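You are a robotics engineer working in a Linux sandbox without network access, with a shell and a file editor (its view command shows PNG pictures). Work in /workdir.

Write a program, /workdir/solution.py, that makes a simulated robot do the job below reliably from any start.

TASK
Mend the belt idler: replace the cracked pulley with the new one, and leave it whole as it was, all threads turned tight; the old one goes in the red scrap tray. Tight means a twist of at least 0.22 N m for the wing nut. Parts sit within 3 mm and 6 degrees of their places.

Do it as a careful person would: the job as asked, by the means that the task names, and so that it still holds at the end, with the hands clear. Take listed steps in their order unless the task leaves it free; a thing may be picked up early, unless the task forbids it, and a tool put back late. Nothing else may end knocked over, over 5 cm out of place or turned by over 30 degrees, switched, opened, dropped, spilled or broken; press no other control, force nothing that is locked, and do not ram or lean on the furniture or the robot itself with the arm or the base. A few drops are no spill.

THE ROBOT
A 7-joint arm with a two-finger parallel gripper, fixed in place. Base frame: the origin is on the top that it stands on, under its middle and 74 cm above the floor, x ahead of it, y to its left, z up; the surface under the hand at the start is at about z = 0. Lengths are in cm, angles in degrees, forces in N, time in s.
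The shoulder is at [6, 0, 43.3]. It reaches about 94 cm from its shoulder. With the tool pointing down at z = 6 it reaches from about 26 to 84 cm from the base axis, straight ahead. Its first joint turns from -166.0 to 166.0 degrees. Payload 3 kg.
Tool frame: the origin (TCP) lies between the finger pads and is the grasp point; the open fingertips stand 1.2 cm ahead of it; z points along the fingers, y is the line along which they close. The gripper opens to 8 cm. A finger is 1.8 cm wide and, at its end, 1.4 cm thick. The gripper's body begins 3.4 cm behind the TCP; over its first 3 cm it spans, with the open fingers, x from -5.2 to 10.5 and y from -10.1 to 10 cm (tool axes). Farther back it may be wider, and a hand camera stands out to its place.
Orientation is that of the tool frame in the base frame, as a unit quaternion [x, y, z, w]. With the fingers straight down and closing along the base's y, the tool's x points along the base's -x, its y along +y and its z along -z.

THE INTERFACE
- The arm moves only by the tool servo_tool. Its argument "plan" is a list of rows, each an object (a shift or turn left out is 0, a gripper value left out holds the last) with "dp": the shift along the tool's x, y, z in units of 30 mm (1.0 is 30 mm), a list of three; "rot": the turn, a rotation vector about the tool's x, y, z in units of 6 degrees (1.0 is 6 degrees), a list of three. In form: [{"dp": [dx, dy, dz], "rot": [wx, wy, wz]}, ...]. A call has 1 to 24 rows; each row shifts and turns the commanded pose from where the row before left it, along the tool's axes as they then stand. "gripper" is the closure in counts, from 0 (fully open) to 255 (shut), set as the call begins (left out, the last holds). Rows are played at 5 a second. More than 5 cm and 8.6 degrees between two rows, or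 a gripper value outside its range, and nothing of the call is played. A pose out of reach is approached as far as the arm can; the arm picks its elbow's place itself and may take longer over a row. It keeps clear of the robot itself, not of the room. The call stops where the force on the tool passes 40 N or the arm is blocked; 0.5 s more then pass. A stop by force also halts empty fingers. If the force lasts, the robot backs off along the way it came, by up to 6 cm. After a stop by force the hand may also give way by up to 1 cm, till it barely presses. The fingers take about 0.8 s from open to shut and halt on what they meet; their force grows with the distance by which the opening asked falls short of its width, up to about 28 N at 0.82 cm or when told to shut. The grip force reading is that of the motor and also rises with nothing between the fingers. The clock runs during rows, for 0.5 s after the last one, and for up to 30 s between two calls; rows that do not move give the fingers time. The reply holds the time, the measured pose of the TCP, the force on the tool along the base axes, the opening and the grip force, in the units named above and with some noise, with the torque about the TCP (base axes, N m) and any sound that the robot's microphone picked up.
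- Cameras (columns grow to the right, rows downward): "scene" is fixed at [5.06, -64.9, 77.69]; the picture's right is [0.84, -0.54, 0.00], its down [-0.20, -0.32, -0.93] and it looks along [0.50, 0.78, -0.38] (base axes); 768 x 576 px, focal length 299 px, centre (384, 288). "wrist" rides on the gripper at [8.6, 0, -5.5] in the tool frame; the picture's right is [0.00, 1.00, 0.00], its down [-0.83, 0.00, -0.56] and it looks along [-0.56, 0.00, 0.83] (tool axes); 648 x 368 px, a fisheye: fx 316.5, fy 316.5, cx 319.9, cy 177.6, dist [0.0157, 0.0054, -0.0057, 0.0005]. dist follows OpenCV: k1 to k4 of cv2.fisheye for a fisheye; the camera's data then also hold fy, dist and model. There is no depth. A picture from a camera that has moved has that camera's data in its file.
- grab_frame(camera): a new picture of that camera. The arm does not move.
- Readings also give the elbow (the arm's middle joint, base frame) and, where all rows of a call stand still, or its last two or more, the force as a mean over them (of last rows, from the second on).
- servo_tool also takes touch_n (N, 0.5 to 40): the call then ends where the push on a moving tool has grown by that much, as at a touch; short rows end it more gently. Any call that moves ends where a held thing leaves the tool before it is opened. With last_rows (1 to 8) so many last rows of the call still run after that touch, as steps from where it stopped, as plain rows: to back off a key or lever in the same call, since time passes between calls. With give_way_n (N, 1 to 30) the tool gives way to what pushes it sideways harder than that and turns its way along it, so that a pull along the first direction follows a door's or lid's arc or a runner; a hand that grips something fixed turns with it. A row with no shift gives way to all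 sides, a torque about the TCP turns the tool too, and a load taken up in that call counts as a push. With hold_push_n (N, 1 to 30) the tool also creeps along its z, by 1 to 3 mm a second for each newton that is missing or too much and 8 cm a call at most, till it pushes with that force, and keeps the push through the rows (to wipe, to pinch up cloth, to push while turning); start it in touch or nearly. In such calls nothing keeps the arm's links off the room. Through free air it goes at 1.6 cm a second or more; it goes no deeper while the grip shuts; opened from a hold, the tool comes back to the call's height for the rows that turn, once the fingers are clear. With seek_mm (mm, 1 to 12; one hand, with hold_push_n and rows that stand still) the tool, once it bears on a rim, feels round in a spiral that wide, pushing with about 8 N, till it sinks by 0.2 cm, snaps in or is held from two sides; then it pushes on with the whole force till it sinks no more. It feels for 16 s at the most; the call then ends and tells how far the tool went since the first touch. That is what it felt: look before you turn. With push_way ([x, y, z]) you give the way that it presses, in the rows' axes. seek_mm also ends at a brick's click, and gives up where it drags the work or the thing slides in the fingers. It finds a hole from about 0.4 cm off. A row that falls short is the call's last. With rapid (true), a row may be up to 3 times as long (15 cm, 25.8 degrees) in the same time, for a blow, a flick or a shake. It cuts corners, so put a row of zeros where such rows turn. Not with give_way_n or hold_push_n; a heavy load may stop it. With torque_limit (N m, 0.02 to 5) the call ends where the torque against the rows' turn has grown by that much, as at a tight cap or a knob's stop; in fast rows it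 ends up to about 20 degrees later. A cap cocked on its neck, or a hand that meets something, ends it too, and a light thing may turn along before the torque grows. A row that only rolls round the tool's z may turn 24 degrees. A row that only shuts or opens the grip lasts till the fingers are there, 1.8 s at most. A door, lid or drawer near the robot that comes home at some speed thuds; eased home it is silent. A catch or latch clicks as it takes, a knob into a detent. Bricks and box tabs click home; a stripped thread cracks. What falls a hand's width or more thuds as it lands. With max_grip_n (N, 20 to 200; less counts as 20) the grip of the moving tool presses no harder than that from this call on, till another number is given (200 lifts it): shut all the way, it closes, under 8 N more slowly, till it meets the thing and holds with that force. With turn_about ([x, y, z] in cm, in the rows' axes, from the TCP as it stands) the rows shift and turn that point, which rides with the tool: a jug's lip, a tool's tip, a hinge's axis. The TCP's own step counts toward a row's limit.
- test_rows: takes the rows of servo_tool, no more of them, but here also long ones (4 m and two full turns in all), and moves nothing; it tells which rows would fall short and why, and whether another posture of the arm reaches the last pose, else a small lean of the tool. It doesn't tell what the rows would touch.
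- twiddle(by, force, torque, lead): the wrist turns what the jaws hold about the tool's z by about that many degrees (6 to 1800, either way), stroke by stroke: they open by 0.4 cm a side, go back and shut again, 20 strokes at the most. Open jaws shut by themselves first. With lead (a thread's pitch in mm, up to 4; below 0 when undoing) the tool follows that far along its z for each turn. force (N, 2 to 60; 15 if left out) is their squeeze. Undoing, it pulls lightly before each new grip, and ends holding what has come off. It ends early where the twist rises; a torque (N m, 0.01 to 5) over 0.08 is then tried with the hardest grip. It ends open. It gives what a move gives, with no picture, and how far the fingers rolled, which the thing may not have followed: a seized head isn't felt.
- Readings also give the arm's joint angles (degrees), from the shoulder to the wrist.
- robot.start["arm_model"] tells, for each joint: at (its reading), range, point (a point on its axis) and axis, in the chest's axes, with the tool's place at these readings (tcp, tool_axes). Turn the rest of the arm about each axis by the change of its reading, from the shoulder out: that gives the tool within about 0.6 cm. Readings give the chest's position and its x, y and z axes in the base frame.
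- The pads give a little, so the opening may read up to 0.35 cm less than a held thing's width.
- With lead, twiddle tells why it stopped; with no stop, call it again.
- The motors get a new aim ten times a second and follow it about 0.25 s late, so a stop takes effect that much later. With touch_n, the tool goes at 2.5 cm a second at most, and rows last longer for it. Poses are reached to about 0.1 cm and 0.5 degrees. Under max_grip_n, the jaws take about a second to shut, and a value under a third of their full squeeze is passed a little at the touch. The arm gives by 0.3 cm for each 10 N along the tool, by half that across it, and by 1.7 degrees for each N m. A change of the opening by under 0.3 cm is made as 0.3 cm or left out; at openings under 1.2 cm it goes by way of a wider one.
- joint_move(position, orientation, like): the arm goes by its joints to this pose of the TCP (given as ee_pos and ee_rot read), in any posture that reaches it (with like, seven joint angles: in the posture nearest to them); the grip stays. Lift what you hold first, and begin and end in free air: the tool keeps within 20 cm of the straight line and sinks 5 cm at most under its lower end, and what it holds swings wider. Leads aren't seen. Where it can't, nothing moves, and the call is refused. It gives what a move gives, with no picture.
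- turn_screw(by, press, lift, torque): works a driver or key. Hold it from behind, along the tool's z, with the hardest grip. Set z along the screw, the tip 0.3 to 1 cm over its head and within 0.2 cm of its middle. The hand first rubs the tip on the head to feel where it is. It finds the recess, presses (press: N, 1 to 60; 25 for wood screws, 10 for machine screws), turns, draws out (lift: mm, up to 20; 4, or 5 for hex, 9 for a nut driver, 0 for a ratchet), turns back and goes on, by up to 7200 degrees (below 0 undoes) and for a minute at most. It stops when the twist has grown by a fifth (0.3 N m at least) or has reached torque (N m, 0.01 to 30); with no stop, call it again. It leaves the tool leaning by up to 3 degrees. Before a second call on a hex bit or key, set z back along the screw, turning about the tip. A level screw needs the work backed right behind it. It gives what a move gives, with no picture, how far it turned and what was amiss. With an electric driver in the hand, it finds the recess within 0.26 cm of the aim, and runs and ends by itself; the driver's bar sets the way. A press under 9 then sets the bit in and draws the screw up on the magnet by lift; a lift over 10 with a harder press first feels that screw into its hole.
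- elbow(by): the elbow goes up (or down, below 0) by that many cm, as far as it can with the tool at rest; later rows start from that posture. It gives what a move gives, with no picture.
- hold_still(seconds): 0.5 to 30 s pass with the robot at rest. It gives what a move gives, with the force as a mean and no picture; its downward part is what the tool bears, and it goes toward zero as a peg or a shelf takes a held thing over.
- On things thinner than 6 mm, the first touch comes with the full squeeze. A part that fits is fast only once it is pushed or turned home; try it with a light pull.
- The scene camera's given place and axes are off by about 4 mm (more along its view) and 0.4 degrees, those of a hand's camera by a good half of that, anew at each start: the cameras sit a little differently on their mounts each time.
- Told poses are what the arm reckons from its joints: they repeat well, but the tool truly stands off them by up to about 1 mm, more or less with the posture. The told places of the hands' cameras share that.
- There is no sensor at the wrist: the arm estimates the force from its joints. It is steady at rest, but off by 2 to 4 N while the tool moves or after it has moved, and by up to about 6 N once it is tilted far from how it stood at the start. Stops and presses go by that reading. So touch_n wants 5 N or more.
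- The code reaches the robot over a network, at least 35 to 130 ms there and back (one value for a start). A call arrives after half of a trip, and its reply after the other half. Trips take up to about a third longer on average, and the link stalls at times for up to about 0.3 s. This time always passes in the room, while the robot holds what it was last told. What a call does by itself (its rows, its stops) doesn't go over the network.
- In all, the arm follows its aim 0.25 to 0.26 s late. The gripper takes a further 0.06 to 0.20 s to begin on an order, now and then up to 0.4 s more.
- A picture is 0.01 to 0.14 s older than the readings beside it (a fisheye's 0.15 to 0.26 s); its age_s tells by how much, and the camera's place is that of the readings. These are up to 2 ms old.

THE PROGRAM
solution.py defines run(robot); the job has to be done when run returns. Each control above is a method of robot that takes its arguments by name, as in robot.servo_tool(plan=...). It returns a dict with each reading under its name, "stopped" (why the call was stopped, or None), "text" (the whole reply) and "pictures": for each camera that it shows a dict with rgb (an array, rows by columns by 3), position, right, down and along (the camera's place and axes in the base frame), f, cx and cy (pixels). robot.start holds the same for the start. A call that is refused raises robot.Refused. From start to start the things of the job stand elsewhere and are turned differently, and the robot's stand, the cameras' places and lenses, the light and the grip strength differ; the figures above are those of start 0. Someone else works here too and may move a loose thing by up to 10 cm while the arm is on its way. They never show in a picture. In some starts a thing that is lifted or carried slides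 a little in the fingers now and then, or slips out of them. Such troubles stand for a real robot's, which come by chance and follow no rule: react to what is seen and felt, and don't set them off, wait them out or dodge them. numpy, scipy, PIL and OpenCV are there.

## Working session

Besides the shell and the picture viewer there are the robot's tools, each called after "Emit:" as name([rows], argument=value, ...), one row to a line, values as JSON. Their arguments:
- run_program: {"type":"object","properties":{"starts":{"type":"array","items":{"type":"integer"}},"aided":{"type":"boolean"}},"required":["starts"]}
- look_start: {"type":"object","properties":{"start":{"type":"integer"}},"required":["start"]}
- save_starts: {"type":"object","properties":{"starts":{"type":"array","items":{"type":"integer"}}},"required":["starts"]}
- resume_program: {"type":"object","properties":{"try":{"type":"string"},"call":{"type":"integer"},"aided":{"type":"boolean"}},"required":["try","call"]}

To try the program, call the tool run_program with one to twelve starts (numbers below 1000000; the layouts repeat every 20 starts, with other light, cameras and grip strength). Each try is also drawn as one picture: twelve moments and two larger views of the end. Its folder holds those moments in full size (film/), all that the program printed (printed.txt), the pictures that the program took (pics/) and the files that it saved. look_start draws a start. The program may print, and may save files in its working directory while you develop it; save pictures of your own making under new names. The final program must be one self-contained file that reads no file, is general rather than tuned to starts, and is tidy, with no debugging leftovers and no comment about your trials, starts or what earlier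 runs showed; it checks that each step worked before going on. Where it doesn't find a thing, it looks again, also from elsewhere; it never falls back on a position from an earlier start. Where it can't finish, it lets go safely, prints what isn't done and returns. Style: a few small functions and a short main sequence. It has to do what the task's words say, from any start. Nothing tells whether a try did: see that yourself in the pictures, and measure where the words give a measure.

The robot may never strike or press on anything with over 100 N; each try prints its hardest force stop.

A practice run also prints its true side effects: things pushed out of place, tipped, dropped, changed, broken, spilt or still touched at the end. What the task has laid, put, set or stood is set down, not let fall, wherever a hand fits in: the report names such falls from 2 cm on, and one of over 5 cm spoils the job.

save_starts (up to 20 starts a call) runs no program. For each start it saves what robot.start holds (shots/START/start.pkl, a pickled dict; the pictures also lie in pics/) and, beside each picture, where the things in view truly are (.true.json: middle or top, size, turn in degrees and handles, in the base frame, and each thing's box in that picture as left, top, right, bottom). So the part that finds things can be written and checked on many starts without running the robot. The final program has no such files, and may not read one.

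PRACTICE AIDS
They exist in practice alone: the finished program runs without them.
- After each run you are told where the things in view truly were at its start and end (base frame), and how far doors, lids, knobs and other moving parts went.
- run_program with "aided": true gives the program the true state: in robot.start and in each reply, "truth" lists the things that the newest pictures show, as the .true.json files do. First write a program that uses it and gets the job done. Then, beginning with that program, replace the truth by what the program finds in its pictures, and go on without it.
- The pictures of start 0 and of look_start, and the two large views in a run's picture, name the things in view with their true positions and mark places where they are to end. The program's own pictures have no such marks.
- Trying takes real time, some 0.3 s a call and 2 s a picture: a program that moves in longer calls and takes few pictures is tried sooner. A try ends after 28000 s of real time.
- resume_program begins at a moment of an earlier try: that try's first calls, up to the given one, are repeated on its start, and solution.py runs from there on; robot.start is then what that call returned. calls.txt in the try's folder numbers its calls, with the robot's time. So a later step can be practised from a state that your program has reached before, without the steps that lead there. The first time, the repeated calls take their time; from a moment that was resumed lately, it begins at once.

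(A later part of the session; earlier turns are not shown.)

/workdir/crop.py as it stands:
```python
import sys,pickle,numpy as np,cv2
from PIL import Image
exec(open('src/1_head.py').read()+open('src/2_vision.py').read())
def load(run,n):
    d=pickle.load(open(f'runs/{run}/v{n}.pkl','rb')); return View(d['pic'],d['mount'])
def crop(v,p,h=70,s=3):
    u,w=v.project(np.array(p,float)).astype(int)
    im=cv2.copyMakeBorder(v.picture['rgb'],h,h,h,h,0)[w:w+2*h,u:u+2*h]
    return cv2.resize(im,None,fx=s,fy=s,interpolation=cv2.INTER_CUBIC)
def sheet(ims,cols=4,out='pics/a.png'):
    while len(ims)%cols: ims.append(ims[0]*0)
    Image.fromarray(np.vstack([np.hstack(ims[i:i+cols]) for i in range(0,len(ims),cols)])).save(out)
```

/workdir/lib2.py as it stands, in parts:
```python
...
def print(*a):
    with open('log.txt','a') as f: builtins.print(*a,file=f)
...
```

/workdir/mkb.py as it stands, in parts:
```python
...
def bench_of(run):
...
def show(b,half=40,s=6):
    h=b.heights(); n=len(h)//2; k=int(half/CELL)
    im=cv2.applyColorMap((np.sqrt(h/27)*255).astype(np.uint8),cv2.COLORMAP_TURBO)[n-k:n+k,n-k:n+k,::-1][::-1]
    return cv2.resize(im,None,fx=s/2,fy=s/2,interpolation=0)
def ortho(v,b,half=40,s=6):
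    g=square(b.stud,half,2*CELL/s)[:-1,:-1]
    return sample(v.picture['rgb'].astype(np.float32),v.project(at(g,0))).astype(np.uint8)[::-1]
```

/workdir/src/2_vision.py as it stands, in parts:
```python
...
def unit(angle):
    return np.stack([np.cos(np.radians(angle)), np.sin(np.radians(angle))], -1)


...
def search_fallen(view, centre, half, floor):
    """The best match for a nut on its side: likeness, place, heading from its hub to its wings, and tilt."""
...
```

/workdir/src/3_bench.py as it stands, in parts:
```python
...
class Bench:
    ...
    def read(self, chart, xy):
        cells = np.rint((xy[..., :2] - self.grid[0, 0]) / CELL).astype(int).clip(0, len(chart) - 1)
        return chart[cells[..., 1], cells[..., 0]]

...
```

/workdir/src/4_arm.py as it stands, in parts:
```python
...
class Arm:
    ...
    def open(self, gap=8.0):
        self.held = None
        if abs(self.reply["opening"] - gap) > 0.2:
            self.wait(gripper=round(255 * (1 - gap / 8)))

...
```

```bash
cd /workdir && python3 - <<'E'
import pickle,glob,re
fs=sorted(glob.glob('runs/052_start147/v*.pkl'),key=lambda s:int(re.findall(r'v(\d+)',s)[0]))
last=None
for f in fs:
    d=pickle.load(open(f,'rb'))
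    for t in d['truth'] or []:
        if 'leaf' in str(t.get('name','')):
            print(f[-8:],{a:b for a,b in t.items() if a not in('box','name')},d['pic']['position'])
E
sed -n 104,124p runs/052_start147/log.txt | cut -c1-170; ls runs/052_start147/film
```

```text
7/v7.pkl {'centre': [68.2, -20.5, 13.3], 'size': [42.0, 19.3, 26.5], 'yaw': -127.0, 'tilt': 0, 'foot_top_z': [0.0, 26.5]} [57.34 14.62 22.47]
7/v8.pkl {'centre': [68.2, -20.5, 13.3], 'size': [42.0, 19.3, 26.5], 'yaw': -127.0, 'tilt': 0, 'foot_top_z': [0.0, 26.5]} [57.43 14.76 18.45]
7/v9.pkl {'centre': [68.2, -20.5, 13.3], 'size': [42.0, 19.3, 26.5], 'yaw': -127.0, 'tilt': 0, 'foot_top_z': [0.0, 26.5]} [51.6   4.07 18.41]
/v10.pkl {'centre': [68.2, -20.5, 13.3], 'size': [42.0, 19.3, 26.5], 'yaw': -127.0, 'tilt': 0, 'foot_top_z': [0.0, 26.5]} [40.9   9.96 18.38]
/v11.pkl {'centre': [68.2, -20.5, 13.3], 'size': [42.0, 19.3, 26.5], 'yaw': -127.0, 'tilt': 0, 'foot_top_z': [0.0, 26.5]} [46.69 20.69 18.4 ]
/v12.pkl {'centre': [68.2, -20.5, 13.3], 'size': [42.0, 19.3, 26.5], 'yaw': -127.0, 'tilt': 0, 'foot_top_z': [0.0, 26.5]} [42.71 18.15 14.42]
/v13.pkl {'centre': [68.2, -20.5, 13.3], 'size': [42.0, 19.3, 26.5], 'yaw': -127.0, 'tilt': 0, 'foot_top_z': [0.0, 26.5]} [43.13  6.26 18.43]
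/v14.pkl {'centre': [68.2, -20.5, 13.3], 'size': [42.0, 19.3, 26.5], 'yaw': -127.0, 'tilt': 0, 'foot_top_z': [0.0, 26.5]} [57.95 -0.43 15.61]
/v15.pkl {'centre': [68.2, -20.5, 13.3], 'size': [42.0, 19.3, 26.5], 'yaw': -127.0, 'tilt': 0, 'foot_top_z': [0.0, 26.5]} [43.09  6.19 18.39]
/v16.pkl {'centre': [68.2, -20.5, 13.3], 'size': [42.0, 19.3, 26.5], 'yaw': -127.0, 'tilt': 0, 'foot_top_z': [0.0, 26.5]} [53.04  7.82 41.96]
/v18.pkl {'centre': [68.2, -20.5, 13.3], 'size': [42.0, 19.3, 26.5], 'yaw': -127.0, 'tilt': 0, 'foot_top_z': [0.0, 26.5]} [56.05  8.46 41.93]
/v19.pkl {'centre': [68.2, -20.5, 13.3], 'size': [42.0, 19.3, 26.5], 'yaw': -127.0, 'tilt': 0, 'foot_top_z': [0.0, 26.5]} [49.17  0.07 18.  ]
/v20.pkl {'centre': [68.2, -20.5, 13.3], 'size': [42.0, 19.3, 26.5], 'yaw': -127.0, 'tilt': 0, 'foot_top_z': [0.0, 26.5]} [52.91  7.86 42.  ]
/v21.pkl {'centre': [68.2, -20.5, 13.3], 'size': [42.0, 19.3, 26.5], 'yaw': -127.0, 'tilt': 0, 'foot_top_z': [0.0, 26.5]} [49.73 10.34 17.95]
/v22.pkl {'centre': [68.2, -20.5, 13.3], 'size': [42.0, 19.3, 26.5], 'yaw': -127.0, 'tilt': 0, 'foot_top_z': [0.0, 26.5]} [ 52.28 -12.85  41.94]
/v23.pkl {'centre': [68.2, -20.5, 13.3], 'size': [42.0, 19.3, 26.5], 'yaw': -127.0, 'tilt': 0, 'foot_top_z': [0.0, 26.5]} [49.27  7.35 17.97]
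/v24.pkl {'centre': [68.2, -20.5, 13.3], 'size': [42.0, 19.3, 26.5], 'yaw': -127.0, 'tilt': 0, 'foot_top_z': [0.0, 26.5]} [ 54.9  -13.43  41.97]
/v25.pkl {'centre': [68.2, -20.6, 13.3], 'size': [42.0, 19.3, 26.5], 'yaw': -127.0, 'tilt': 0, 'foot_top_z': [0.0, 26.5]} [82.01 -4.27 21.5 ]
/v26.pkl {'centre': [68.5, -24.5, 13.3], 'size': [42.0, 19.3, 26.5], 'yaw': -133.0, 'tilt': 0, 'foot_top_z': [0.0, 26.5]} [ 52.26 -12.83  41.97]
/v27.pkl {'centre': [68.5, -24.5, 13.3], 'size': [42.0, 19.3, 26.5], 'yaw': -133.0, 'tilt': 0, 'foot_top_z': [0.0, 26.5]} [84.24  3.33 23.94]
/v31.pkl {'centre': [68.5, -24.5, 13.3], 'size': [42.0, 19.3, 26.5], 'yaw': -133.0, 'tilt': 0, 'foot_top_z': [0.0, 26.5]} [45.84 -1.55 17.99]
/v32.pkl {'centre': [68.5, -24.5, 13.3], 'size': [42.0, 19.3, 26.5], 'yaw': -133.0, 'tilt': 0, 'foot_top_z': [0.0, 26.5]} [43.07  2.12 15.64]
/v33.pkl {'centre': [68.5, -24.5, 13.3], 'size': [42.0, 19.3, 26.5], 'yaw': -133.0, 'tilt': 0, 'foot_top_z': [0.0, 26.5]} [43.01  6.31 18.53]
/v35.pkl {'centre': [68.5, -24.5, 13.3], 'size': [42.0, 19.3, 26.5], 'yaw': -133.0, 'tilt': 0, 'foot_top_z': [0.0, 26.5]} [47.43  0.17 19.99]
/v37.pkl {'centre': [68.5, -24.5, 13.3], 'size': [42.0, 19.3, 26.5], 'yaw': -133.0, 'tilt': 0, 'foot_top_z': [0.0, 26.5]} [43.17  6.32 18.46]
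/v43.pkl {'centre': [68.5, -24.5, 13.3], 'size': [42.0, 19.3, 26.5], 'yaw': -133.0, 'tilt': 0, 'foot_top_z': [0.0, 26.5]} [43.1   6.27 18.43]
/v44.pkl {'centre': [68.5, -24.5, 13.3], 'size': [42.0, 19.3, 26.5], 'yaw': -133.0, 'tilt': 0, 'foot_top_z': [0.0, 26.5]} [62.09 -3.54 17.91]
/v45.pkl {'centre': [68.5, -24.5, 13.3], 'size': [42.0, 19.3, 26.5], 'yaw': -133.0, 'tilt': 0, 'foot_top_z': [0.0, 26.5]} [47.75 -4.77 41.97]
/v46.pkl {'centre': [68.5, -24.5, 13.3], 'size': [42.0, 19.3, 26.5], 'yaw': -133.0, 'tilt': 0, 'foot_top_z': [0.0, 26.5]} [42.99  6.26 18.48]
/v47.pkl {'centre': [68.5, -24.5, 13.3], 'size': [42.0, 19.3, 26.5], 'yaw': -133.0, 'tilt': 0, 'foot_top_z': [0.0, 26.5]} [47.77 -4.9  41.98]
/v48.pkl {'centre': [68.5, -24.5, 13.3], 'size': [42.0, 19.3, 26.5], 'yaw': -133.0, 'tilt': 0, 'foot_top_z': [0.0, 26.5]} [42.43 -9.38 17.98]
/v51.pkl {'centre': [68.5, -24.5, 13.3], 'size': [42.0, 19.3, 26.5], 'yaw': -133.0, 'tilt': 0, 'foot_top_z': [0.0, 26.5]} [42.96  6.27 18.43]
/v52.pkl {'centre': [68.5, -24.5, 13.3], 'size': [42.0, 19.3, 26.5], 'yaw': -133.0, 'tilt': 0, 'foot_top_z': [0.0, 26.5]} [62.02 -3.52 17.94]
/v53.pkl {'centre': [68.5, -24.5, 13.3], 'size': [42.0, 19.3, 26.5], 'yaw': -133.0, 'tilt': 0, 'foot_top_z': [0.0, 26.5]} [61.93 -3.57 11.59]
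/v54.pkl {'centre': [68.5, -24.5, 13.3], 'size': [42.0, 19.3, 26.5], 'yaw': -133.0, 'tilt': 0, 'foot_top_z': [0.0, 26.5]} [62.01 -3.57 17.96]
/v55.pkl {'centre': [68.5, -24.5, 13.3], 'size': [42.0, 19.3, 26.5], 'yaw': -133.0, 'tilt': 0, 'foot_top_z': [0.0, 26.5]} [57.13  5.76  9.17]
/v56.pkl {'centre': [68.5, -24.5, 13.3], 'size': [42.0, 19.3, 26.5], 'yaw': -133.0, 'tilt': 0, 'foot_top_z': [0.0, 26.5]} [43.1   6.19 18.39]
/v59.pkl {'centre': [68.5, -24.5, 13.3], 'size': [42.0, 19.3, 26.5], 'yaw': -133.0, 'tilt': 0, 'foot_top_z': [0.0, 26.5]} [43.11  6.23 18.44]
/v60.pkl {'centre': [68.5, -24.5, 13.3], 'size': [42.0, 19.3, 26.5], 'yaw': -133.0, 'tilt': 0, 'foot_top_z': [0.0, 26.5]} [43.04  6.23 18.49]
/v61.pkl {'centre': [68.5, -24.5, 13.3], 'size': [42.0, 19.3, 26.5], 'yaw': -133.0, 'tilt': 0, 'foot_top_z': [0.0, 26.5]} [47.74 -5.03 42.02]
/v62.pkl {'centre': [68.5, -24.5, 13.3], 'size': [42.0, 19.3, 26.5], 'yaw': -133.0, 'tilt': 0, 'foot_top_z': [0.0, 26.5]} [42.81 -9.65 17.91]
 . joint {} t 291.7 [51.02, -9.54, 33.38] F [-1.0, 0.9, -1.0] T 0.08 op 8.01 j3 28.7 [-39.6, -13.8, 28.7, 155.2, -25.5, 17.9, -121.9] []
 = search_fallen(v24,[52.96, 7.91, 1.8],13,0) -> (0.59,[48.06, 10.04, 0.0],72.55,90)
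 = search(v24,wing nut,[54.96, -13.41, 41.83],45,0) -> (0.66,[85.66, 0.52, 0.0])
 = best_pose(wing nut,([85.66, 0.52, 0.0]),5.80,((0,0,0.00))) -> [82.0, 0.5, 1.4, 90.0, 30.0]
 . joint {} t 296.7 [76.01, 0.47, 33.0] F [0.7, 0.0, -2.2] T -0.08 op 8.01 j3 -28.7 [29.3, 38.1, -28.7, 85.9, -13.9, 63.2, -77.6] []
 = search(v25,wing nut,[85.66, 0.52, 0.0],3,0) -> (0.05,[85.4, -0.92, 0.0])
 = search(v25,wing nut,[85.66, 0.52, 0.0],3,1.80) -> (0.05,[84.2, -2.32, 1.8])
 > stand_up(v25,[85.66, 0.52, 0.0]) #198
  = search_fallen(v25,[85.66, 0.52, 0.0],2,0) -> (0.10,[84.98, 0.66, 0.0],207.67,90)
 = stand_up -> False
 . joint {} t 316.3 [57.23, -10.51, 33.36] F [0.0, 1.6, -0.8] T -0.07 op 8.01 j3 -14.1 [6.2, 14.6, -14.1, 112.8, -10.1, 74.5, -28.1] []
 = search_fallen(v26,[52.96, 7.91, 1.8],13,0) -> (0.64,[49.22, 16.02, 0.0],160.61,90)
 = search(v26,wing nut,[52.26, -12.89, 41.83],45,0) -> (0.67,[89.23, -6.71, 0.0])
 = best_pose(wing nut,([89.23, -6.71, 0.0]),5.80,((0,0,0.00))) -> [81.75, -6.11, 1.4, -105.0, -15.0]
 . joint {} t 322.1 [75.82, -5.64, 33.03] F [-1.2, -0.4, -1.4] T 0.05 op 8.01 j3 -54.6 [37.9, 48.6, -54.6, 83.0, 24.8, 68.4, 88.9] []
 . elbow {'by': 20} t 330.5 [81.67, -6.08, 20.91] F [-0.4, 0.9, -0.3] T -0.07 op 8.01 j3 -26.1  ['out of reach, approached as far as the arm can: row 1']
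 = search(v27,wing nut,[89.23, -6.71, 0.0],3,0) -> (0.08,[86.19, -9.8, 0.0])
 = search(v27,wing nut,[89.23, -6.71, 0.0],3,1.80) -> (0.11,[86.83, -9.35, 1.8])
 > stand_up(v27,[89.23, -6.71, 0.0]) #212
  = search_fallen(v27,[89.23, -6.71, 0.0],2,0) -> (0.20,[87.16, -10.31, 0.0],129.91,90)
 = stand_up -> False
00_0s.png
01_35s.png
02_76s.png
03_116s.png
04_162s.png
05_230s.png
06_336s.png
07_470s.png
08_649s.png
09_761s.png
10_893s.png
11_1025s.png
```

```bash
cd /workdir && cat mkb.py; cat mkres2.py; cat ed.py; head -30 runs/052_start147/log.txt | cut -c1-150; sed -n 48,62p runs/052_start147/log.txt | cut -c1-150
```

```text
exec(open('crop.py').read()); exec(open('src/3_bench.py').read())
import re
def bench_of(run):
    t=open(f'runs/{run}/log.txt').read()
    stud=np.array(eval(re.search(r'= measure_stud -> (.*)',t).group(1)))
    m=re.findall(r'match_shape\(v(\d+),.*,1.[58]0\) -> \(.*,(\d+)\)',t)[-1]; n=int(m[0]); heading=int(m[1])
    mount=pickle.load(open(f'runs/{run}/v{n+11}.pkl','rb'))['mount']
    views=[load(run,n+k).remount(mount) for k in range(1,5)]
    b=Bench(views,stud,heading)
    s,c,h=max((match_shape(v,v.position,3,redness,tray_shape,range(0,180,5)) for v in views),key=lambda f:f[0]); b.note_tray(c,h)
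    s,f=max((search(v,NEW,stud,55,0,b.open_ground()) for v in views),key=lambda f:f[0]); b.note(NEW,f)
    b.mount=mount
    return b,views
def show(b,half=40,s=6):
    h=b.heights(); n=len(h)//2; k=int(half/CELL)
    im=cv2.applyColorMap((np.sqrt(h/27)*255).astype(np.uint8),cv2.COLORMAP_TURBO)[n-k:n+k,n-k:n+k,::-1][::-1]
    return cv2.resize(im,None,fx=s/2,fy=s/2,interpolation=0)
def ortho(v,b,half=40,s=6):
    g=square(b.stud,half,2*CELL/s)[:-1,:-1]
    return sample(v.picture['rgb'].astype(np.float32),v.project(at(g,0))).astype(np.uint8)[::-1]
exec(open('mkb.py').read())
import zlib,base64,sys
r=sys.argv[1]
b,_=bench_of(r); d=dict(b.__dict__); d.pop('grid'); d['fixtures']=d['fixtures'].astype(np.float16); d['places']={k.name:v.tolist() for k,v in b.places.items()}
d={k:(v.tolist() if isinstance(v,np.ndarray) else (v[0].tolist(),v[1]) if k=='tray' else v) for k,v in d.items()}
blob=base64.b64encode(zlib.compress(pickle.dumps(d),9)).decode()
open('resume2.py','w').write('''
import zlib,base64
d=_pk.loads(zlib.decompress(base64.b64decode("%s")))
def survey(arm):
    b=Bench.__new__(Bench)
    for k,v in d.items(): setattr(b,k,np.array(v) if k in('stud','unseen','clutter','fixtures','mount') else v)
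    b.tray=(np.array(d['tray'][0]),d['tray'][1]); b.grid=square(b.stud,75,CELL); arm.mount=b.mount
    b.places={q:np.array(d['places'][q.name]) for q in (NUT,COLLAR,OLD,NEW)}
    %s
    return b
STEPS=STEPS[%s]
'''%(blob,sys.argv[2],sys.argv[3]))
def sub(p,*pairs):
    s=open(p).read()
    for a,b in pairs:
        assert s.count(a)==1,(p,a,s.count(a))
        s=s.replace(a,b)
    open(p,'w').write(s)
def between(p,a,b,new):
    s=open(p).read(); i=s.index(a); j=s.index(b,i) if b else len(s)
    open(p,'w').write(s[:i]+new+s[j:])
> survey() #0
 . joint {} t 2.6 [51.29, 16.77, 43.33] F [-1.1, -1.2, -1.1] T -0.04 op 8.01 j3 17.7 [10.4, -7.9, 17.7, 127.5, -23.6, 68.1, -65.6] []
 = match_shape(v1,[52.61, 11.41, 51.91],1.80) -> (0.68,[49.41, 12.21],225)
 . joint {} t 6.0 [53.8, 15.47, 43.37] F [-0.6, -0.1, 0.0] T -0.07 op 8.01 j3 -14.4 [34.3, 7.4, -14.4, 106.6, -5.1, 90.4, -15.1] []
 = match_shape(v2,[49.41, 12.21],1.80) -> (0.68,[49.01, 12.21],225)
 . joint {} t 8.6 [51.09, 17.23, 43.41] F [0.8, -0.4, -1.1] T -0.02 op 8.01 j3 -9.9 [37.1, 0.2, -9.9, 116.2, -15.8, 83.4, -35.6] []
 . joint {} t 11.4 [46.92, 17.31, 43.38] F [0.3, -0.5, -1.0] T 0.02 op 8.01 j3 19.6 [11.1, -16.8, 19.6, 136.7, -21.6, 63.9, -72.5] []
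 . joint {} t 14.6 [48.92, 15.67, 43.34] F [-0.9, 0.1, -0.5] T 0.01 op 8.01 j3 18.8 [4.9, -24.6, 18.8, 148.6, -16.4, 38.1, -122.7] []
 . joint {} t 18.1 [50.9, 12.05, 43.36] F [0.0, 0.8, -0.2] T -0.07 op 8.01 j3 -14.4 [28.3, -25.1, -14.4, 152.1, -5.6, 27.8, -184.1] []
 > measure_stud([49.01, 12.21]) #18
  . joint {} t 20.6 [48.98, 12.21, 33.02] F [-1.2, 1.0, -0.1] T -0.02 op 8.01 j3 -0.7 [16.6, -8.6, -0.7, 144.8, -0.3, 44.0, -179.5] []
  = search(v7,wing nut,[49.01, 12.21],2,7.20) -> (0.69,[49.12, 12.32, 7.2])
  = search(v8,wing nut,[49.12, 12.32],1,7.20) -> (0.70,[49.08, 12.34, 7.2])
  = search(v9,wing nut,[49.15, 12.36],1,7.20) -> (0.75,[49.09, 12.37, 7.2])
  = search(v10,wing nut,[49.12, 12.4],1,7.20) -> (0.69,[49.17, 12.36, 7.2])
  = search(v11,wing nut,[49.13, 12.37],1,7.20) -> (0.64,[49.15, 12.36, 7.2])
  = wings(v11,[49.14, 12.37, 7.2]) -> (0.21,48)
  = search(v12,wing nut,[49.14, 12.37],1,7.20) -> (0.65,[49.17, 12.39, 7.2])
 = measure_stud -> [49.14, 12.38]
 = match_shape(v3,[49.07, 12.13, 51.83],3) -> (0.55,[40.67, -3.87],40)
 = match_shape(v4,[49.13, 12.21, 51.79],3) -> (0.92,[40.73, -3.79],40)
 = match_shape(v5,[54.07, 13.66, 51.83],3) -> (0.92,[40.87, -3.94],40)
 = match_shape(v6,[56.0, 14.28, 51.8],3) -> (0.81,[40.8, -3.72],40)
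 = search(v3,new pulley,[49.14, 12.38],55,0) -> (0.88,[62.07, 29.18, 0.0])
 = search(v4,new pulley,[49.14, 12.38],55,0) -> (0.87,[62.17, 29.34, 0.0])
 = search(v5,new pulley,[49.14, 12.38],55,0) -> (0.83,[62.29, 29.45, 0.0])
 = search(v6,new pulley,[49.14, 12.38],55,0) -> (0.81,[62.21, 29.53, 0.0])
= survey -> 
> find(wing nut) #43
 = spot_on_stud(v13,wing nut) -> [49.14, 12.38, 7.32]
> set_down(arr) #117
 = best_pose(wing nut,arr,2.92,((0,0.00,0.00))) -> [56.64, 3.38, 1.4, 135.0, 0.0]
 !! DROP wing nut [50.41 10.91 10.95]
 !! set_down Slip the wing nut slipped out of the fingers
> find(wing nut) #121
 = best_pose(wing nut,([52.96, 7.91, 1.8]),5.80,((0,0,0.00))) -> [52.96, 7.91, 3.2, 120.0, -15.0]
 = search(v14,wing nut,[52.96, 7.91, 1.8],14,0) -> (0.41,[53.26, 22.12, 0.0])
 = search(v14,wing nut,[52.96, 7.91, 1.8],14,1.80) -> (0.56,[57.07, 19.57, 1.8])
 > stand_up(v14,[52.96, 7.91, 1.8]) #127
  = search_fallen(v14,[52.96, 7.91, 1.8],2,1.80) -> (0.49,[50.52, 4.82, 1.8],101.75,117)
 = stand_up -> False
 = spot_on_stud(v15,wing nut) -> None
 = search(v15,wing nut,[49.14, 12.38],14,0) -> (0.49,[50.48, 18.97, 0.0])
 = search(v15,wing nut,[49.14, 12.38],14,1.80) -> (0.49,[53.1, 19.64, 1.8])
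 . elbow {'by': 20} t 197.1 [49.16, 12.36, 12.98] F [0.3, 0.0, -0.7] T -0.08 op 8.01 j3 -18.6  ['out of reach, approached as far as the arm can: row 1
```

```bash
cd /workdir && cat > t31.py <<'E'
exec(open('mkb.py').read())
b,views=bench_of('052_start147')
def mark(im,half=60,s=4):
    im=np.ascontiguousarray(im)
    def px(p): 
        d=(np.array(p)-b.stud+half)*s; return int(d[0]),int(im.shape[0]-d[1])
    for p in ((85.66,.52),(82,.5),(89.2,-6.7)): cv2.circle(im,px(p),3,(255,0,255),-1)
    c=np.array([68.2,-20.5]); u=unit(-127); w=unit(-37)
    cv2.polylines(im,[np.array([px(c+i*21*u+j*9.65*w) for i,j in((1,1),(1,-1),(-1,-1),(-1,1))])],True,(0,255,0),1)
    return im
ims=[mark(show(b,60,4)),mark(ortho(views[1],b,60,4)),mark(ortho(views[0],b,60,4))]
ims+= [cv2.resize(load('052_start147',n).picture['rgb'],(480,480)) for n in (24,25,19)]
sheet(ims,3)
E
python3 t31.py
```

```text
(no output)
```

View /workdir/pics/a.png

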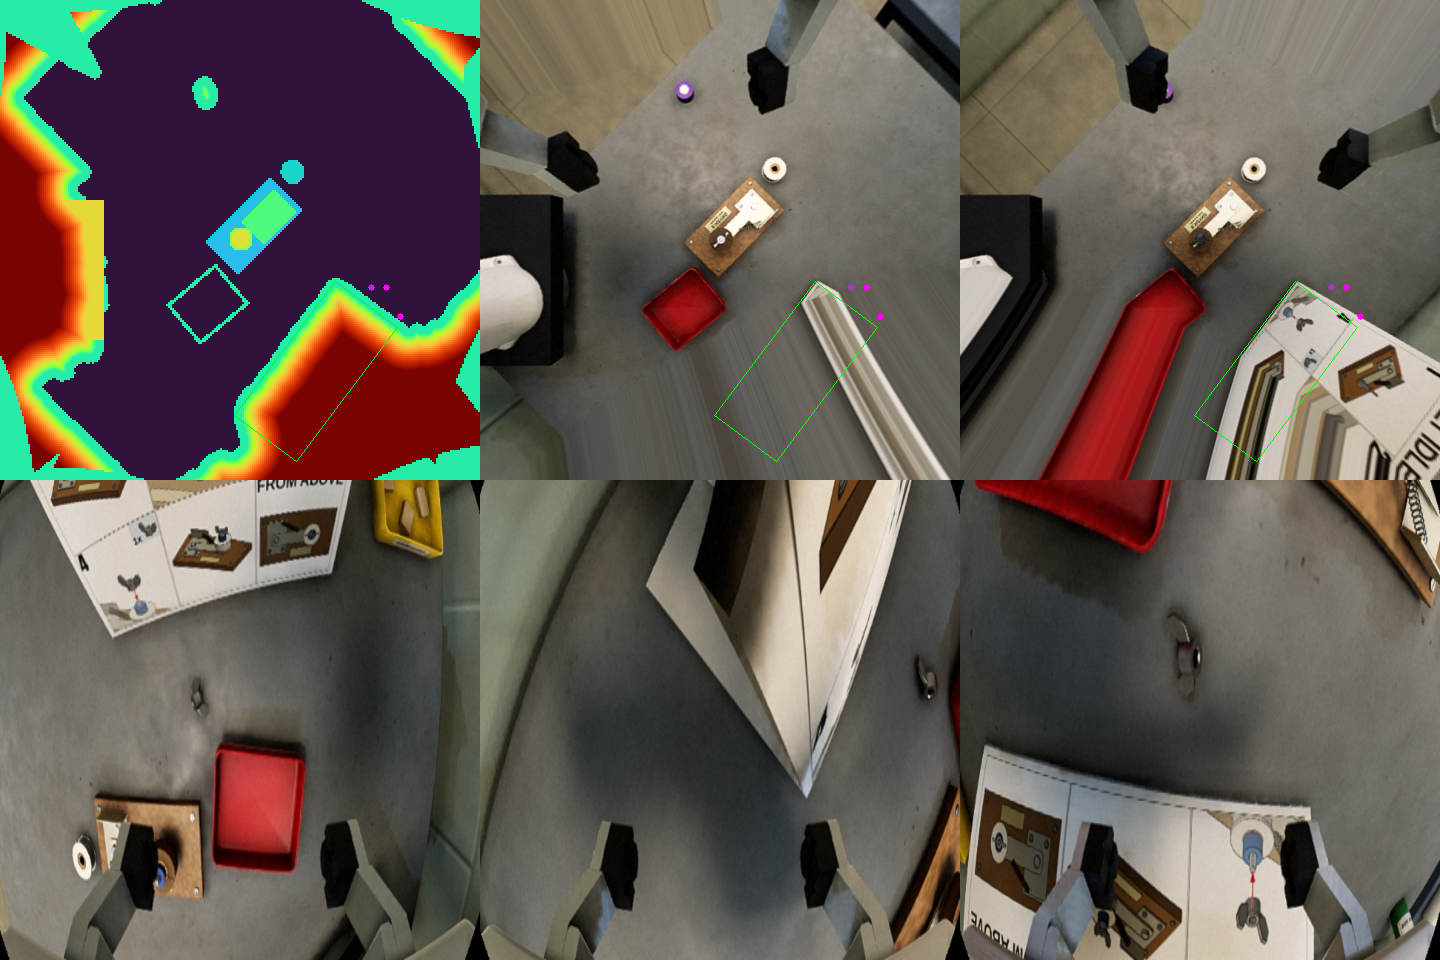

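```bash
cd /workdir && sed -n 76,84p runs/052_start147/log.txt | cut -c1-170; sed -n 135,225p runs/052_start147/log.txt | cut -c1-170
```

```text
 = search_fallen(v18,[52.96, 7.91, 1.8],13,0) -> (0.56,[49.66, 9.25, 0.0],105.38,117)
 = search(v18,wing nut,[56.09, 8.51, 41.79],45,0) -> (0.56,[56.64, -4.17, 0.0])
 = best_pose(wing nut,([56.64, -4.17, 0.0]),5.80,((0,0,0.00))) -> [56.64, -4.17, 1.4, -30.0, 0.0]
 . joint {} t 230.1 [56.64, -4.15, 32.97] F [-1.0, 0.7, 0.4] T 0.0 op 8.01 j3 12.9 [-17.6, 1.1, 12.9, 133.5, -0.6, 45.5, 26.1] []
 = search(v19,wing nut,[56.64, -4.17, 0.0],3,0) -> (0.33,[56.4, -4.37, 0.0])
 = search(v19,wing nut,[56.64, -4.17, 0.0],3,1.80) -> (0.32,[54.53, -4.19, 1.8])
 > stand_up(v19,[56.64, -4.17, 0.0]) #159
  = search_fallen(v19,[56.64, -4.17, 0.0],2,0) -> (0.52,[56.11, -4.84, 0.0],252.09,117)
 = stand_up -> False
 . joint {} t 362.7 [42.25, 28.33, 33.38] F [-0.8, 0.6, -1.6] T 0.07 op 8.01 j3 26.2 [12.6, -13.5, 26.2, 155.2, -27.3, 17.8, -121.0] []
 = search_fallen(v30,[52.96, 7.91, 1.8],13,0) -> (0.58,[55.71, -3.64, 0.0],249.16,90)
 = search(v30,wing nut,[47.78, 28.86, 41.83],45,0) -> (0.50,[54.24, -3.81, 0.0])
 = best_pose(wing nut,([54.24, -3.81, 0.0]),5.80,((0,0,0.00))) -> [54.24, -3.81, 1.4, -15.0, 0.0]
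 . joint {} t 368.9 [54.24, -3.86, 33.0] F [0.1, 2.1, -1.3] T -0.04 op 8.01 j3 6.9 [-11.5, -2.8, 6.9, 138.2, 0.5, 44.3, 10.2] []
 = search(v31,wing nut,[54.24, -3.81, 0.0],3,0) -> (0.28,[55.22, -5.12, 0.0])
 = search(v31,wing nut,[54.24, -3.81, 0.0],3,1.80) -> (0.27,[54.22, -4.77, 1.8])
 > stand_up(v31,[54.24, -3.81, 0.0]) #238
  = search_fallen(v31,[54.24, -3.81, 0.0],2,0) -> (0.88,[56.05, -4.92, 0.0],251.94,117)
  = best_pose(wing nut,([55.98, -5.11, 0.15]),5.80,((431.94,-20,-12))) -> [55.98, -5.11, 1.55, -60.0, 0.0]
  . servo {'gripper': 255} t 396.8 [55.95, -5.09, 1.52] F [-0.1, 1.1, -1.1] T 0.01 op 1.68 j3 -2.9  []
  = best_pose(wing nut,arr,5.80,((0,-20,0.00))) -> [42.14, 21.88, 1.4, -60.0, -20.0]
  > set_down(([42.14, 21.88, 0.0]),((-551.94,0.00,0.00))) #250
   = best_pose(wing nut,([42.14, 21.88, 0.0]),2.98,((-551.94,0.00,0.00))) -> [42.14, 21.88, 1.4, 168.06, 0.0]
   !! DROP wing nut [48.74  8.88 11.04]
   !! set_down Slip the wing nut slipped out of the fingers
  !! stand_up Slip the wing nut slipped out of the fingers
 !! find Slip the wing nut slipped out of the fingers
> find(wing nut) #254
 = best_pose(wing nut,([47.92, 10.6, 1.8]),5.80,((0,0,0.00))) -> [47.92, 10.6, 3.2, 60.0, -15.0]
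 = search(v32,wing nut,[47.92, 10.6, 1.8],14,0) -> (0.72,[58.4, 22.07, 0.0])
 = search(v32,wing nut,[47.92, 10.6, 1.8],14,1.80) -> (0.68,[56.65, 19.53, 1.8])
 = search(v32,wing nut,[58.4, 22.07, 0.0],2.50,1.80) -> (0.67,[56.65, 19.53, 1.8])
 = wings(v32,[56.65, 19.53, 1.8]) -> (0.04,114)
 > stand_up(v32,[47.92, 10.6, 1.8]) #260
  = search_fallen(v32,[47.92, 10.6, 1.8],2,1.80) -> (0.42,[47.77, 10.27, 1.8],70.26,90)
 = stand_up -> False
 = spot_on_stud(v33,wing nut) -> None
 = search(v33,wing nut,[49.14, 12.38],14,0) -> (0.51,[58.18, 21.13, 0.0])
 = search(v33,wing nut,[49.14, 12.38],14,1.80) -> (0.47,[55.78, 22.36, 1.8])
 = search(v33,wing nut,[58.18, 21.13, 0.0],2.50,1.80) -> (0.48,[55.78, 22.36, 1.8])
 . joint {} t 420.1 [46.6, 15.93, 33.36] F [0.3, 0.2, -1.5] T -0.06 op 8.01 j3 26.4 [2.8, -7.6, 26.4, 142.2, -26.0, 54.5, -58.6] []
 = search_fallen(v34,[47.92, 10.6, 1.8],13,0) -> (0.90,[54.44, 0.22, 0.0],42.82,90)
 = best_pose(wing nut,([54.44, 0.22, 0.0]),5.80,((0,0,0.00))) -> [54.44, 0.22, 1.4, 0.0, 15.0]
 . joint {} t 424.3 [54.49, 0.21, 32.98] F [-0.3, 1.0, -0.7] T 0.0 op 8.01 j3 0.0 [0.2, 4.8, 0.0, 126.1, 0.2, 64.0, 0.2] []
 = search(v35,wing nut,[54.44, 0.22, 0.0],3,0) -> (0.31,[54.53, -1.25, 0.0])
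 = search(v35,wing nut,[54.44, 0.22, 0.0],3,1.80) -> (0.28,[53.37, -0.77, 1.8])
 > stand_up(v35,[54.44, 0.22, 0.0]) #278
  = search_fallen(v35,[54.44, 0.22, 0.0],2,0) -> (0.88,[54.36, 0.28, 0.0],43.46,90)
  = best_pose(wing nut,([54.5, 0.42, 0.15]),5.80,((223.46,-20,-12))) -> [54.5, 0.42, 1.55, 75.0, 0.0]
  . servo {'gripper': 255} t 458.1 [54.53, 0.38, 1.55] F [-0.3, 1.1, -0.7] T -0.03 op 3.81 j3 3.8  []
  = best_pose(wing nut,arr,5.80,((0,-20,0.00))) -> [42.14, 21.88, 1.4, -30.0, -20.0]
  > set_down(([42.14, 21.88, 0.0]),((-178.46,0.00,0.00))) #296
   = best_pose(wing nut,([42.14, 21.88, 0.0]),5.11,((-178.46,0.00,0.00))) -> [42.14, 21.88, 1.4, 181.54, 0.0]
   . servo {'touch_n': 7} t 470.4 [41.93, 21.77, 1.52] F [-1.3, 0.3, 1.4] T -0.03 op 3.81 j3 10.2  ['stopped in row 24: the force on the tool changed by as much ']
 = stand_up -> True
 !! find Trouble the wing nut keeps falling over
> find(wing nut) #302
 = best_pose(wing nut,([42.14, 21.88, 0.0]),5.80,((0,0,0.00))) -> [42.14, 21.88, 1.4, -45.0, 0.0]
 = search(v36,wing nut,[42.14, 21.88, 0.0],14,0) -> (0.58,[50.69, 18.16, 0.0])
 = search(v36,wing nut,[42.14, 21.88, 0.0],14,1.80) -> (0.54,[47.08, 17.07, 1.8])
 = search(v36,wing nut,[50.69, 18.16, 0.0],2.50,1.80) -> (0.49,[49.15, 19.22, 1.8])
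 > stand_up(v36,[42.14, 21.88, 0.0]) #310
  = search_fallen(v36,[42.14, 21.88, 0.0],2,0) -> (0.53,[42.15, 21.44, 0.0],147.35,90)
 = stand_up -> False
 = spot_on_stud(v37,wing nut) -> None
 = search(v37,wing nut,[49.14, 12.38],14,0) -> (0.50,[50.48, 18.95, 0.0])
 = search(v37,wing nut,[49.14, 12.38],14,1.80) -> (0.45,[53.1, 19.62, 1.8])
 . joint {} t 497.5 [39.3, 26.59, 33.39] F [-0.7, -1.2, -0.5] T 0.04 op 8.01 j3 24.3 [22.3, -9.4, 24.3, 144.2, -25.6, 53.9, -58.5] []
 = search_fallen(v38,[42.14, 21.88, 0.0],13,0) -> (0.56,[49.25, 11.24, 0.0],263.08,90)
 = search(v38,wing nut,[42.2, 21.95, 41.85],45,0) -> (0.92,[62.62, 29.57, 0.0])
 = best_pose(wing nut,([62.62, 29.57, 0.0]),5.80,((0,0,0.00))) -> [62.62, 29.57, 1.4, 165.0, 0.0]
 . joint {} t 502.3 [62.67, 29.61, 32.95] F [-1.4, 0.1, -0.7] T 0.14 op 8.01 j3 4.1 [23.8, 21.5, 4.1, 104.8, -2.0, 53.7, -136.0] []
 = search(v39,wing nut,[62.62, 29.57, 0.0],3,0) -> (0.63,[61.59, 29.16, 0.0])
 = search(v39,wing nut,[62.62, 29.57, 0.0],3,1.80) -> (0.69,[62.25, 29.46, 1.8])
 = search(v39,wing nut,[62.25, 29.46, 1.8],2.50,0) -> (0.64,[61.59, 29.16, 0.0])
 = wings(v39,[61.59, 29.16, 0.0]) -> (-0.05,45)
 > stand_up(v39,[62.62, 29.57, 0.0]) #328
  = search_fallen(v39,[62.62, 29.57, 0.0],2,0) -> (0.52,[62.66, 28.7, 0.0],69.95,90)
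 = stand_up -> False
 . joint {} t 520.8 [43.81, 26.1, 33.38] F [-0.8, 0.6, -1.5] T -0.1 op 8.01 j3 22.7 [12.3, -13.3, 22.7, 155.3, -28.8, 17.9, -119.8] []
 = search_fallen(v40,[42.14, 21.88, 0.0],13,0) -> (0.72,[42.33, 21.62, 0.0],151.13,90)
 = best_pose(wing nut,([42.33, 21.62, 0.0]),5.80,((0,0,0.00))) -> [42.33, 21.62, 1.4, -75.0, 0.0]
 . joint {} t 528.7 [42.35, 21.59, 33.0] F [-1.3, 0.5, 0.6] T 0.02 op 8.01 j3 4.4 [26.5, -12.7, 4.4, 149.3, 1.2, 43.4, 104.9] []
 = search(v41,wing nut,[42.33, 21.62, 0.0],3,0) -> (0.28,[41.21, 21.53, 0.0])
 = search(v41,wing nut,[42.33, 21.62, 0.0],3,1.80) -> (0.36,[41.42, 22.1, 1.8])
 > stand_up(v41,[42.33, 21.62, 0.0]) #341
  = search_fallen(v41,[42.33, 21.62, 0.0],2,0) -> (0.82,[42.18, 21.52, 0.0],149.74,90)
  = best_pose(wing nut,([42.01, 21.62, 0.15]),5.80,((329.74,-20,-12))) -> [42.01, 21.62, 1.55, -30.26, -20.0]
  . servo {'gripper': 255} t 559.0 [42.0, 21.62, 1.51] F [-0.8, 0.9, -1.7] T 0.08 op 4.17 j3 -32.0  []
  > set_down(arr,((0,45,0.00))) #355
   = best_pose(wing nut,arr,5.47,((0,45,0.00))) -> [42.14, 21.88, 1.4, 120.0, 45.0]
   . servo {'touch_n': 7} t 572.2 [42.19, 21.94, 1.88] F [-1.0, 0.9, -1.0] T 0.09 op 4.14 j3 17.3  ['stopped in row 24: the force on the tool changed by as much ']
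 = stand_up -> True
 !! find Trouble the wing nut keeps falling over
> find(wing nut) #361
 = best_pose(wing nut,([42.14, 21.88, 0.0]),5.80,((0,0,0.00))) -> [42.14, 21.88, 1.4, -75.0, 0.0]
 = search(v42,wing nut,[42.14, 21.88, 0.0],14,0) -> (0.82,[42.15, 22.06, 0.0])
 = search(v42,wing nut,[42.14, 21.88, 0.0],14,1.80) -> (0.70,[41.9, 22.92, 1.8])
 = wings(v42,[42.15, 22.06, 0.0]) -> (0.37,12)
 > stand_up(v42,[42.15, 22.06, 0.0]) #369
```

```bash
cd /workdir && for d in runs/04[237]_* ; do echo $d $(grep -c "search_fallen(.*,13,0)" $d/log.txt) $(grep -c ",45,0) ->" $d/log.txt) $(tail -1 $d/log.txt | cut -c1-12); done
```

```text
runs/042_start100 0 0 END 664.8 [-
runs/042_start101 0 0 END 636.2 [-
runs/042_start102 0 0 END 663.5 [-
runs/042_start103 0 0 END 727.4 [
runs/042_start104 0 0 END 677.5 [
runs/042_start105 0 0 END 634.4 [
runs/042_start106 0 0 END 633.6 [-
runs/042_start107 0 0 END 617.0 [-
runs/042_start108 0 0 END 663.2 [-
runs/042_start119 1 1 END 661.4 [
runs/043_start109 0 1 END 424.4 [-
runs/043_start110 0 0 END 647.0 [
runs/043_start111 0 0 END 659.8 [
runs/043_start112 1 1 END 662.1 [
runs/043_start113 0 0 END 671.2 [-
runs/043_start114 0 0 END 647.3 [-
runs/043_start115 0 0 END 630.5 [
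runs/043_start116 0 0 END 648.7 [-
runs/043_start117 0 0 END 642.3 [-
runs/043_start118 0 0 END 642.0 [
runs/047_start109 0 0 END 704.6 [-
runs/047_start122 0 0 END 654.9 [-
runs/047_start129 0 0 END 683.3 [
runs/047_start132 0 0 END 670.8 [
runs/047_start133 0 0 END 657.5 [-
runs/047_start136 0 0 END 673.9 [
```

```bash
cd /workdir && for d in runs/042_start119 runs/043_start112; do echo == $d; grep -B12 -A12 "search_fallen(.*,13,0)" $d/log.txt | cut -c1-150; done
```

```text
== runs/042_start119
= find -> ([25.99, 43.54, 6.0],v27)
> find(wing nut) #278
 = best_pose(wing nut,([13.52, 44.04, 0.0]),5.80,((0,0,0.00))) -> [13.52, 44.04, 1.4, 15.0, 0.0]
 = search(v28,wing nut,[13.52, 44.04, 0.0],14,0) -> (0.81,[13.54, 44.02, 0.0])
 = search(v28,wing nut,[13.52, 44.04, 0.0],14,1.80) -> (0.80,[12.64, 43.78, 1.8])
 = wings(v28,[13.54, 44.02, 0.0]) -> (0.08,24)
 > stand_up(v28,[13.52, 44.04, 0.0]) #283
  = search_fallen(v28,[13.52, 44.04, 0.0],2,0) -> (0.39,[13.3, 45.29, 0.0],8.61,90)
 = stand_up -> False
 . elbow {'by': 20} t 422.5 [13.54, 44.04, 12.49] F [2.4, 0.8, -1.5] T -0.05 op 8.0 j3 -21.2  ['out of reach, approached as far as the arm can: row 1'
 . elbow {'by': 20} t 423.7 [13.55, 44.04, 12.49] F [1.8, 0.9, 0.0] T -0.04 op 8.0 j3 -8.7  ['out of reach, approached as far as the arm can: row 1']
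 . joint {} t 429.5 [8.14, 44.97, 33.35] F [0.8, 2.0, -1.8] T -0.23 op 8.0 j3 11.4 [83.5, -4.8, 11.4, 139.7, -28.6, 55.3, -57.0] []
 = search_fallen(v29,[13.52, 44.04, 0.0],13,0) -> (0.52,[23.44, 50.13, 0.0],118.43,117)
 = search(v29,wing nut,[13.61, 44.04, 42.09],45,0) -> (0.94,[13.74, 44.06, 0.0])
 = best_pose(wing nut,([13.74, 44.06, 0.0]),5.80,((0,0,0.00))) -> [13.74, 44.06, 1.4, -15.0, 0.0]
 . joint {} t 436.2 [13.72, 44.01, 32.98] F [0.0, 1.2, -0.5] T -0.08 op 8.0 j3 9.6 [70.5, -8.8, 9.6, 145.0, 2.2, 43.6, 93.5] []
 = search(v30,wing nut,[13.74, 44.06, 0.0],3,0) -> (0.87,[13.53, 44.01, 0.0])
 = search(v30,wing nut,[13.74, 44.06, 0.0],3,1.80) -> (0.69,[12.66, 44.25, 1.8])
 = wings(v30,[13.53, 44.01, 0.0]) -> (0.22,21)
 > stand_up(v30,[13.53, 44.01, 0.0]) #298
  = search_fallen(v30,[13.53, 44.01, 0.0],2,0) -> (0.39,[12.47, 44.59, 0.0],256.82,117)
 = stand_up -> False
= find -> ([13.53, 44.01, 0.0],v30)
> pick_up(wing nut,[13.53, 44.01, 0.0],v30) #298
 = wings(v30,[13.53, 44.01, 0.0]) -> (0.22,21)
== runs/043_start112
 = best_pose(wing nut,([57.06, 3.88, 0.0]),5.80,((0,0.00))) -> [57.06, 3.88, 1.4, 98.0, 0.0]
 = search(v31,wing nut,[57.06, 3.88, 0.0],1.50,0.00) -> (0.06,[55.39, 4.02, 0.0])
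 !! pick_up Trouble the wing nut has moved
> find(wing nut) #302
 = best_pose(wing nut,([57.06, 3.88, 0.0]),5.80,((0,0,0.00))) -> [57.06, 3.88, 1.4, 105.0, 0.0]
 = search(v32,wing nut,[57.06, 3.88, 0.0],14,0) -> (0.55,[54.45, 12.98, 0.0])
 = search(v32,wing nut,[57.06, 3.88, 0.0],14,1.80) -> (0.51,[54.99, 11.09, 1.8])
 = search(v32,wing nut,[54.45, 12.98, 0.0],2.50,1.80) -> (0.51,[54.99, 11.09, 1.8])
 > stand_up(v32,[57.06, 3.88, 0.0]) #308
  = search_fallen(v32,[57.06, 3.88, 0.0],2,0) -> (0.32,[54.49, 8.73, 0.0],64.75,117)
 = stand_up -> False
 . joint {} t 449.4 [56.61, 9.36, 33.41] F [-1.5, -0.5, -1.0] T 0.09 op 7.94 j3 -10.3 [27.6, 5.2, -10.3, 127.6, -28.4, 56.8, -59.4] []
 = search_fallen(v33,[57.06, 3.88, 0.0],13,0) -> (0.54,[49.94, 13.07, 0.0],210.95,117)
 = search(v33,wing nut,[57.05, 4.08, 41.74],45,0) -> (0.92,[53.61, -5.46, 0.0])
 = best_pose(wing nut,([53.61, -5.46, 0.0]),5.80,((0,0,0.00))) -> [53.61, -5.46, 1.4, 90.0, 0.0]
 . joint {} t 453.2 [53.65, -5.53, 33.0] F [-1.4, 1.5, -0.6] T -0.13 op 7.94 j3 -20.8 [14.2, -3.6, -20.8, 139.0, -1.7, 44.4, -95.5] []
 = search(v34,wing nut,[53.61, -5.46, 0.0],3,0) -> (0.84,[53.6, -5.29, 0.0])
 = search(v34,wing nut,[53.61, -5.46, 0.0],3,1.80) -> (0.73,[53.59, -6.19, 1.8])
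 = wings(v34,[53.6, -5.29, 0.0]) -> (0.18,96)
 > stand_up(v34,[53.6, -5.29, 0.0]) #321
  = search_fallen(v34,[53.6, -5.29, 0.0],2,0) -> (0.37,[53.56, -6.51, 0.0],163.14,117)
 = stand_up -> False
= find -> ([53.6, -5.29, 0.0],v34)
> pick_up(wing nut,[53.6, -5.29, 0.0],v34) #321
 = wings(v34,[53.6, -5.29, 0.0]) -> (0.18,96)
```

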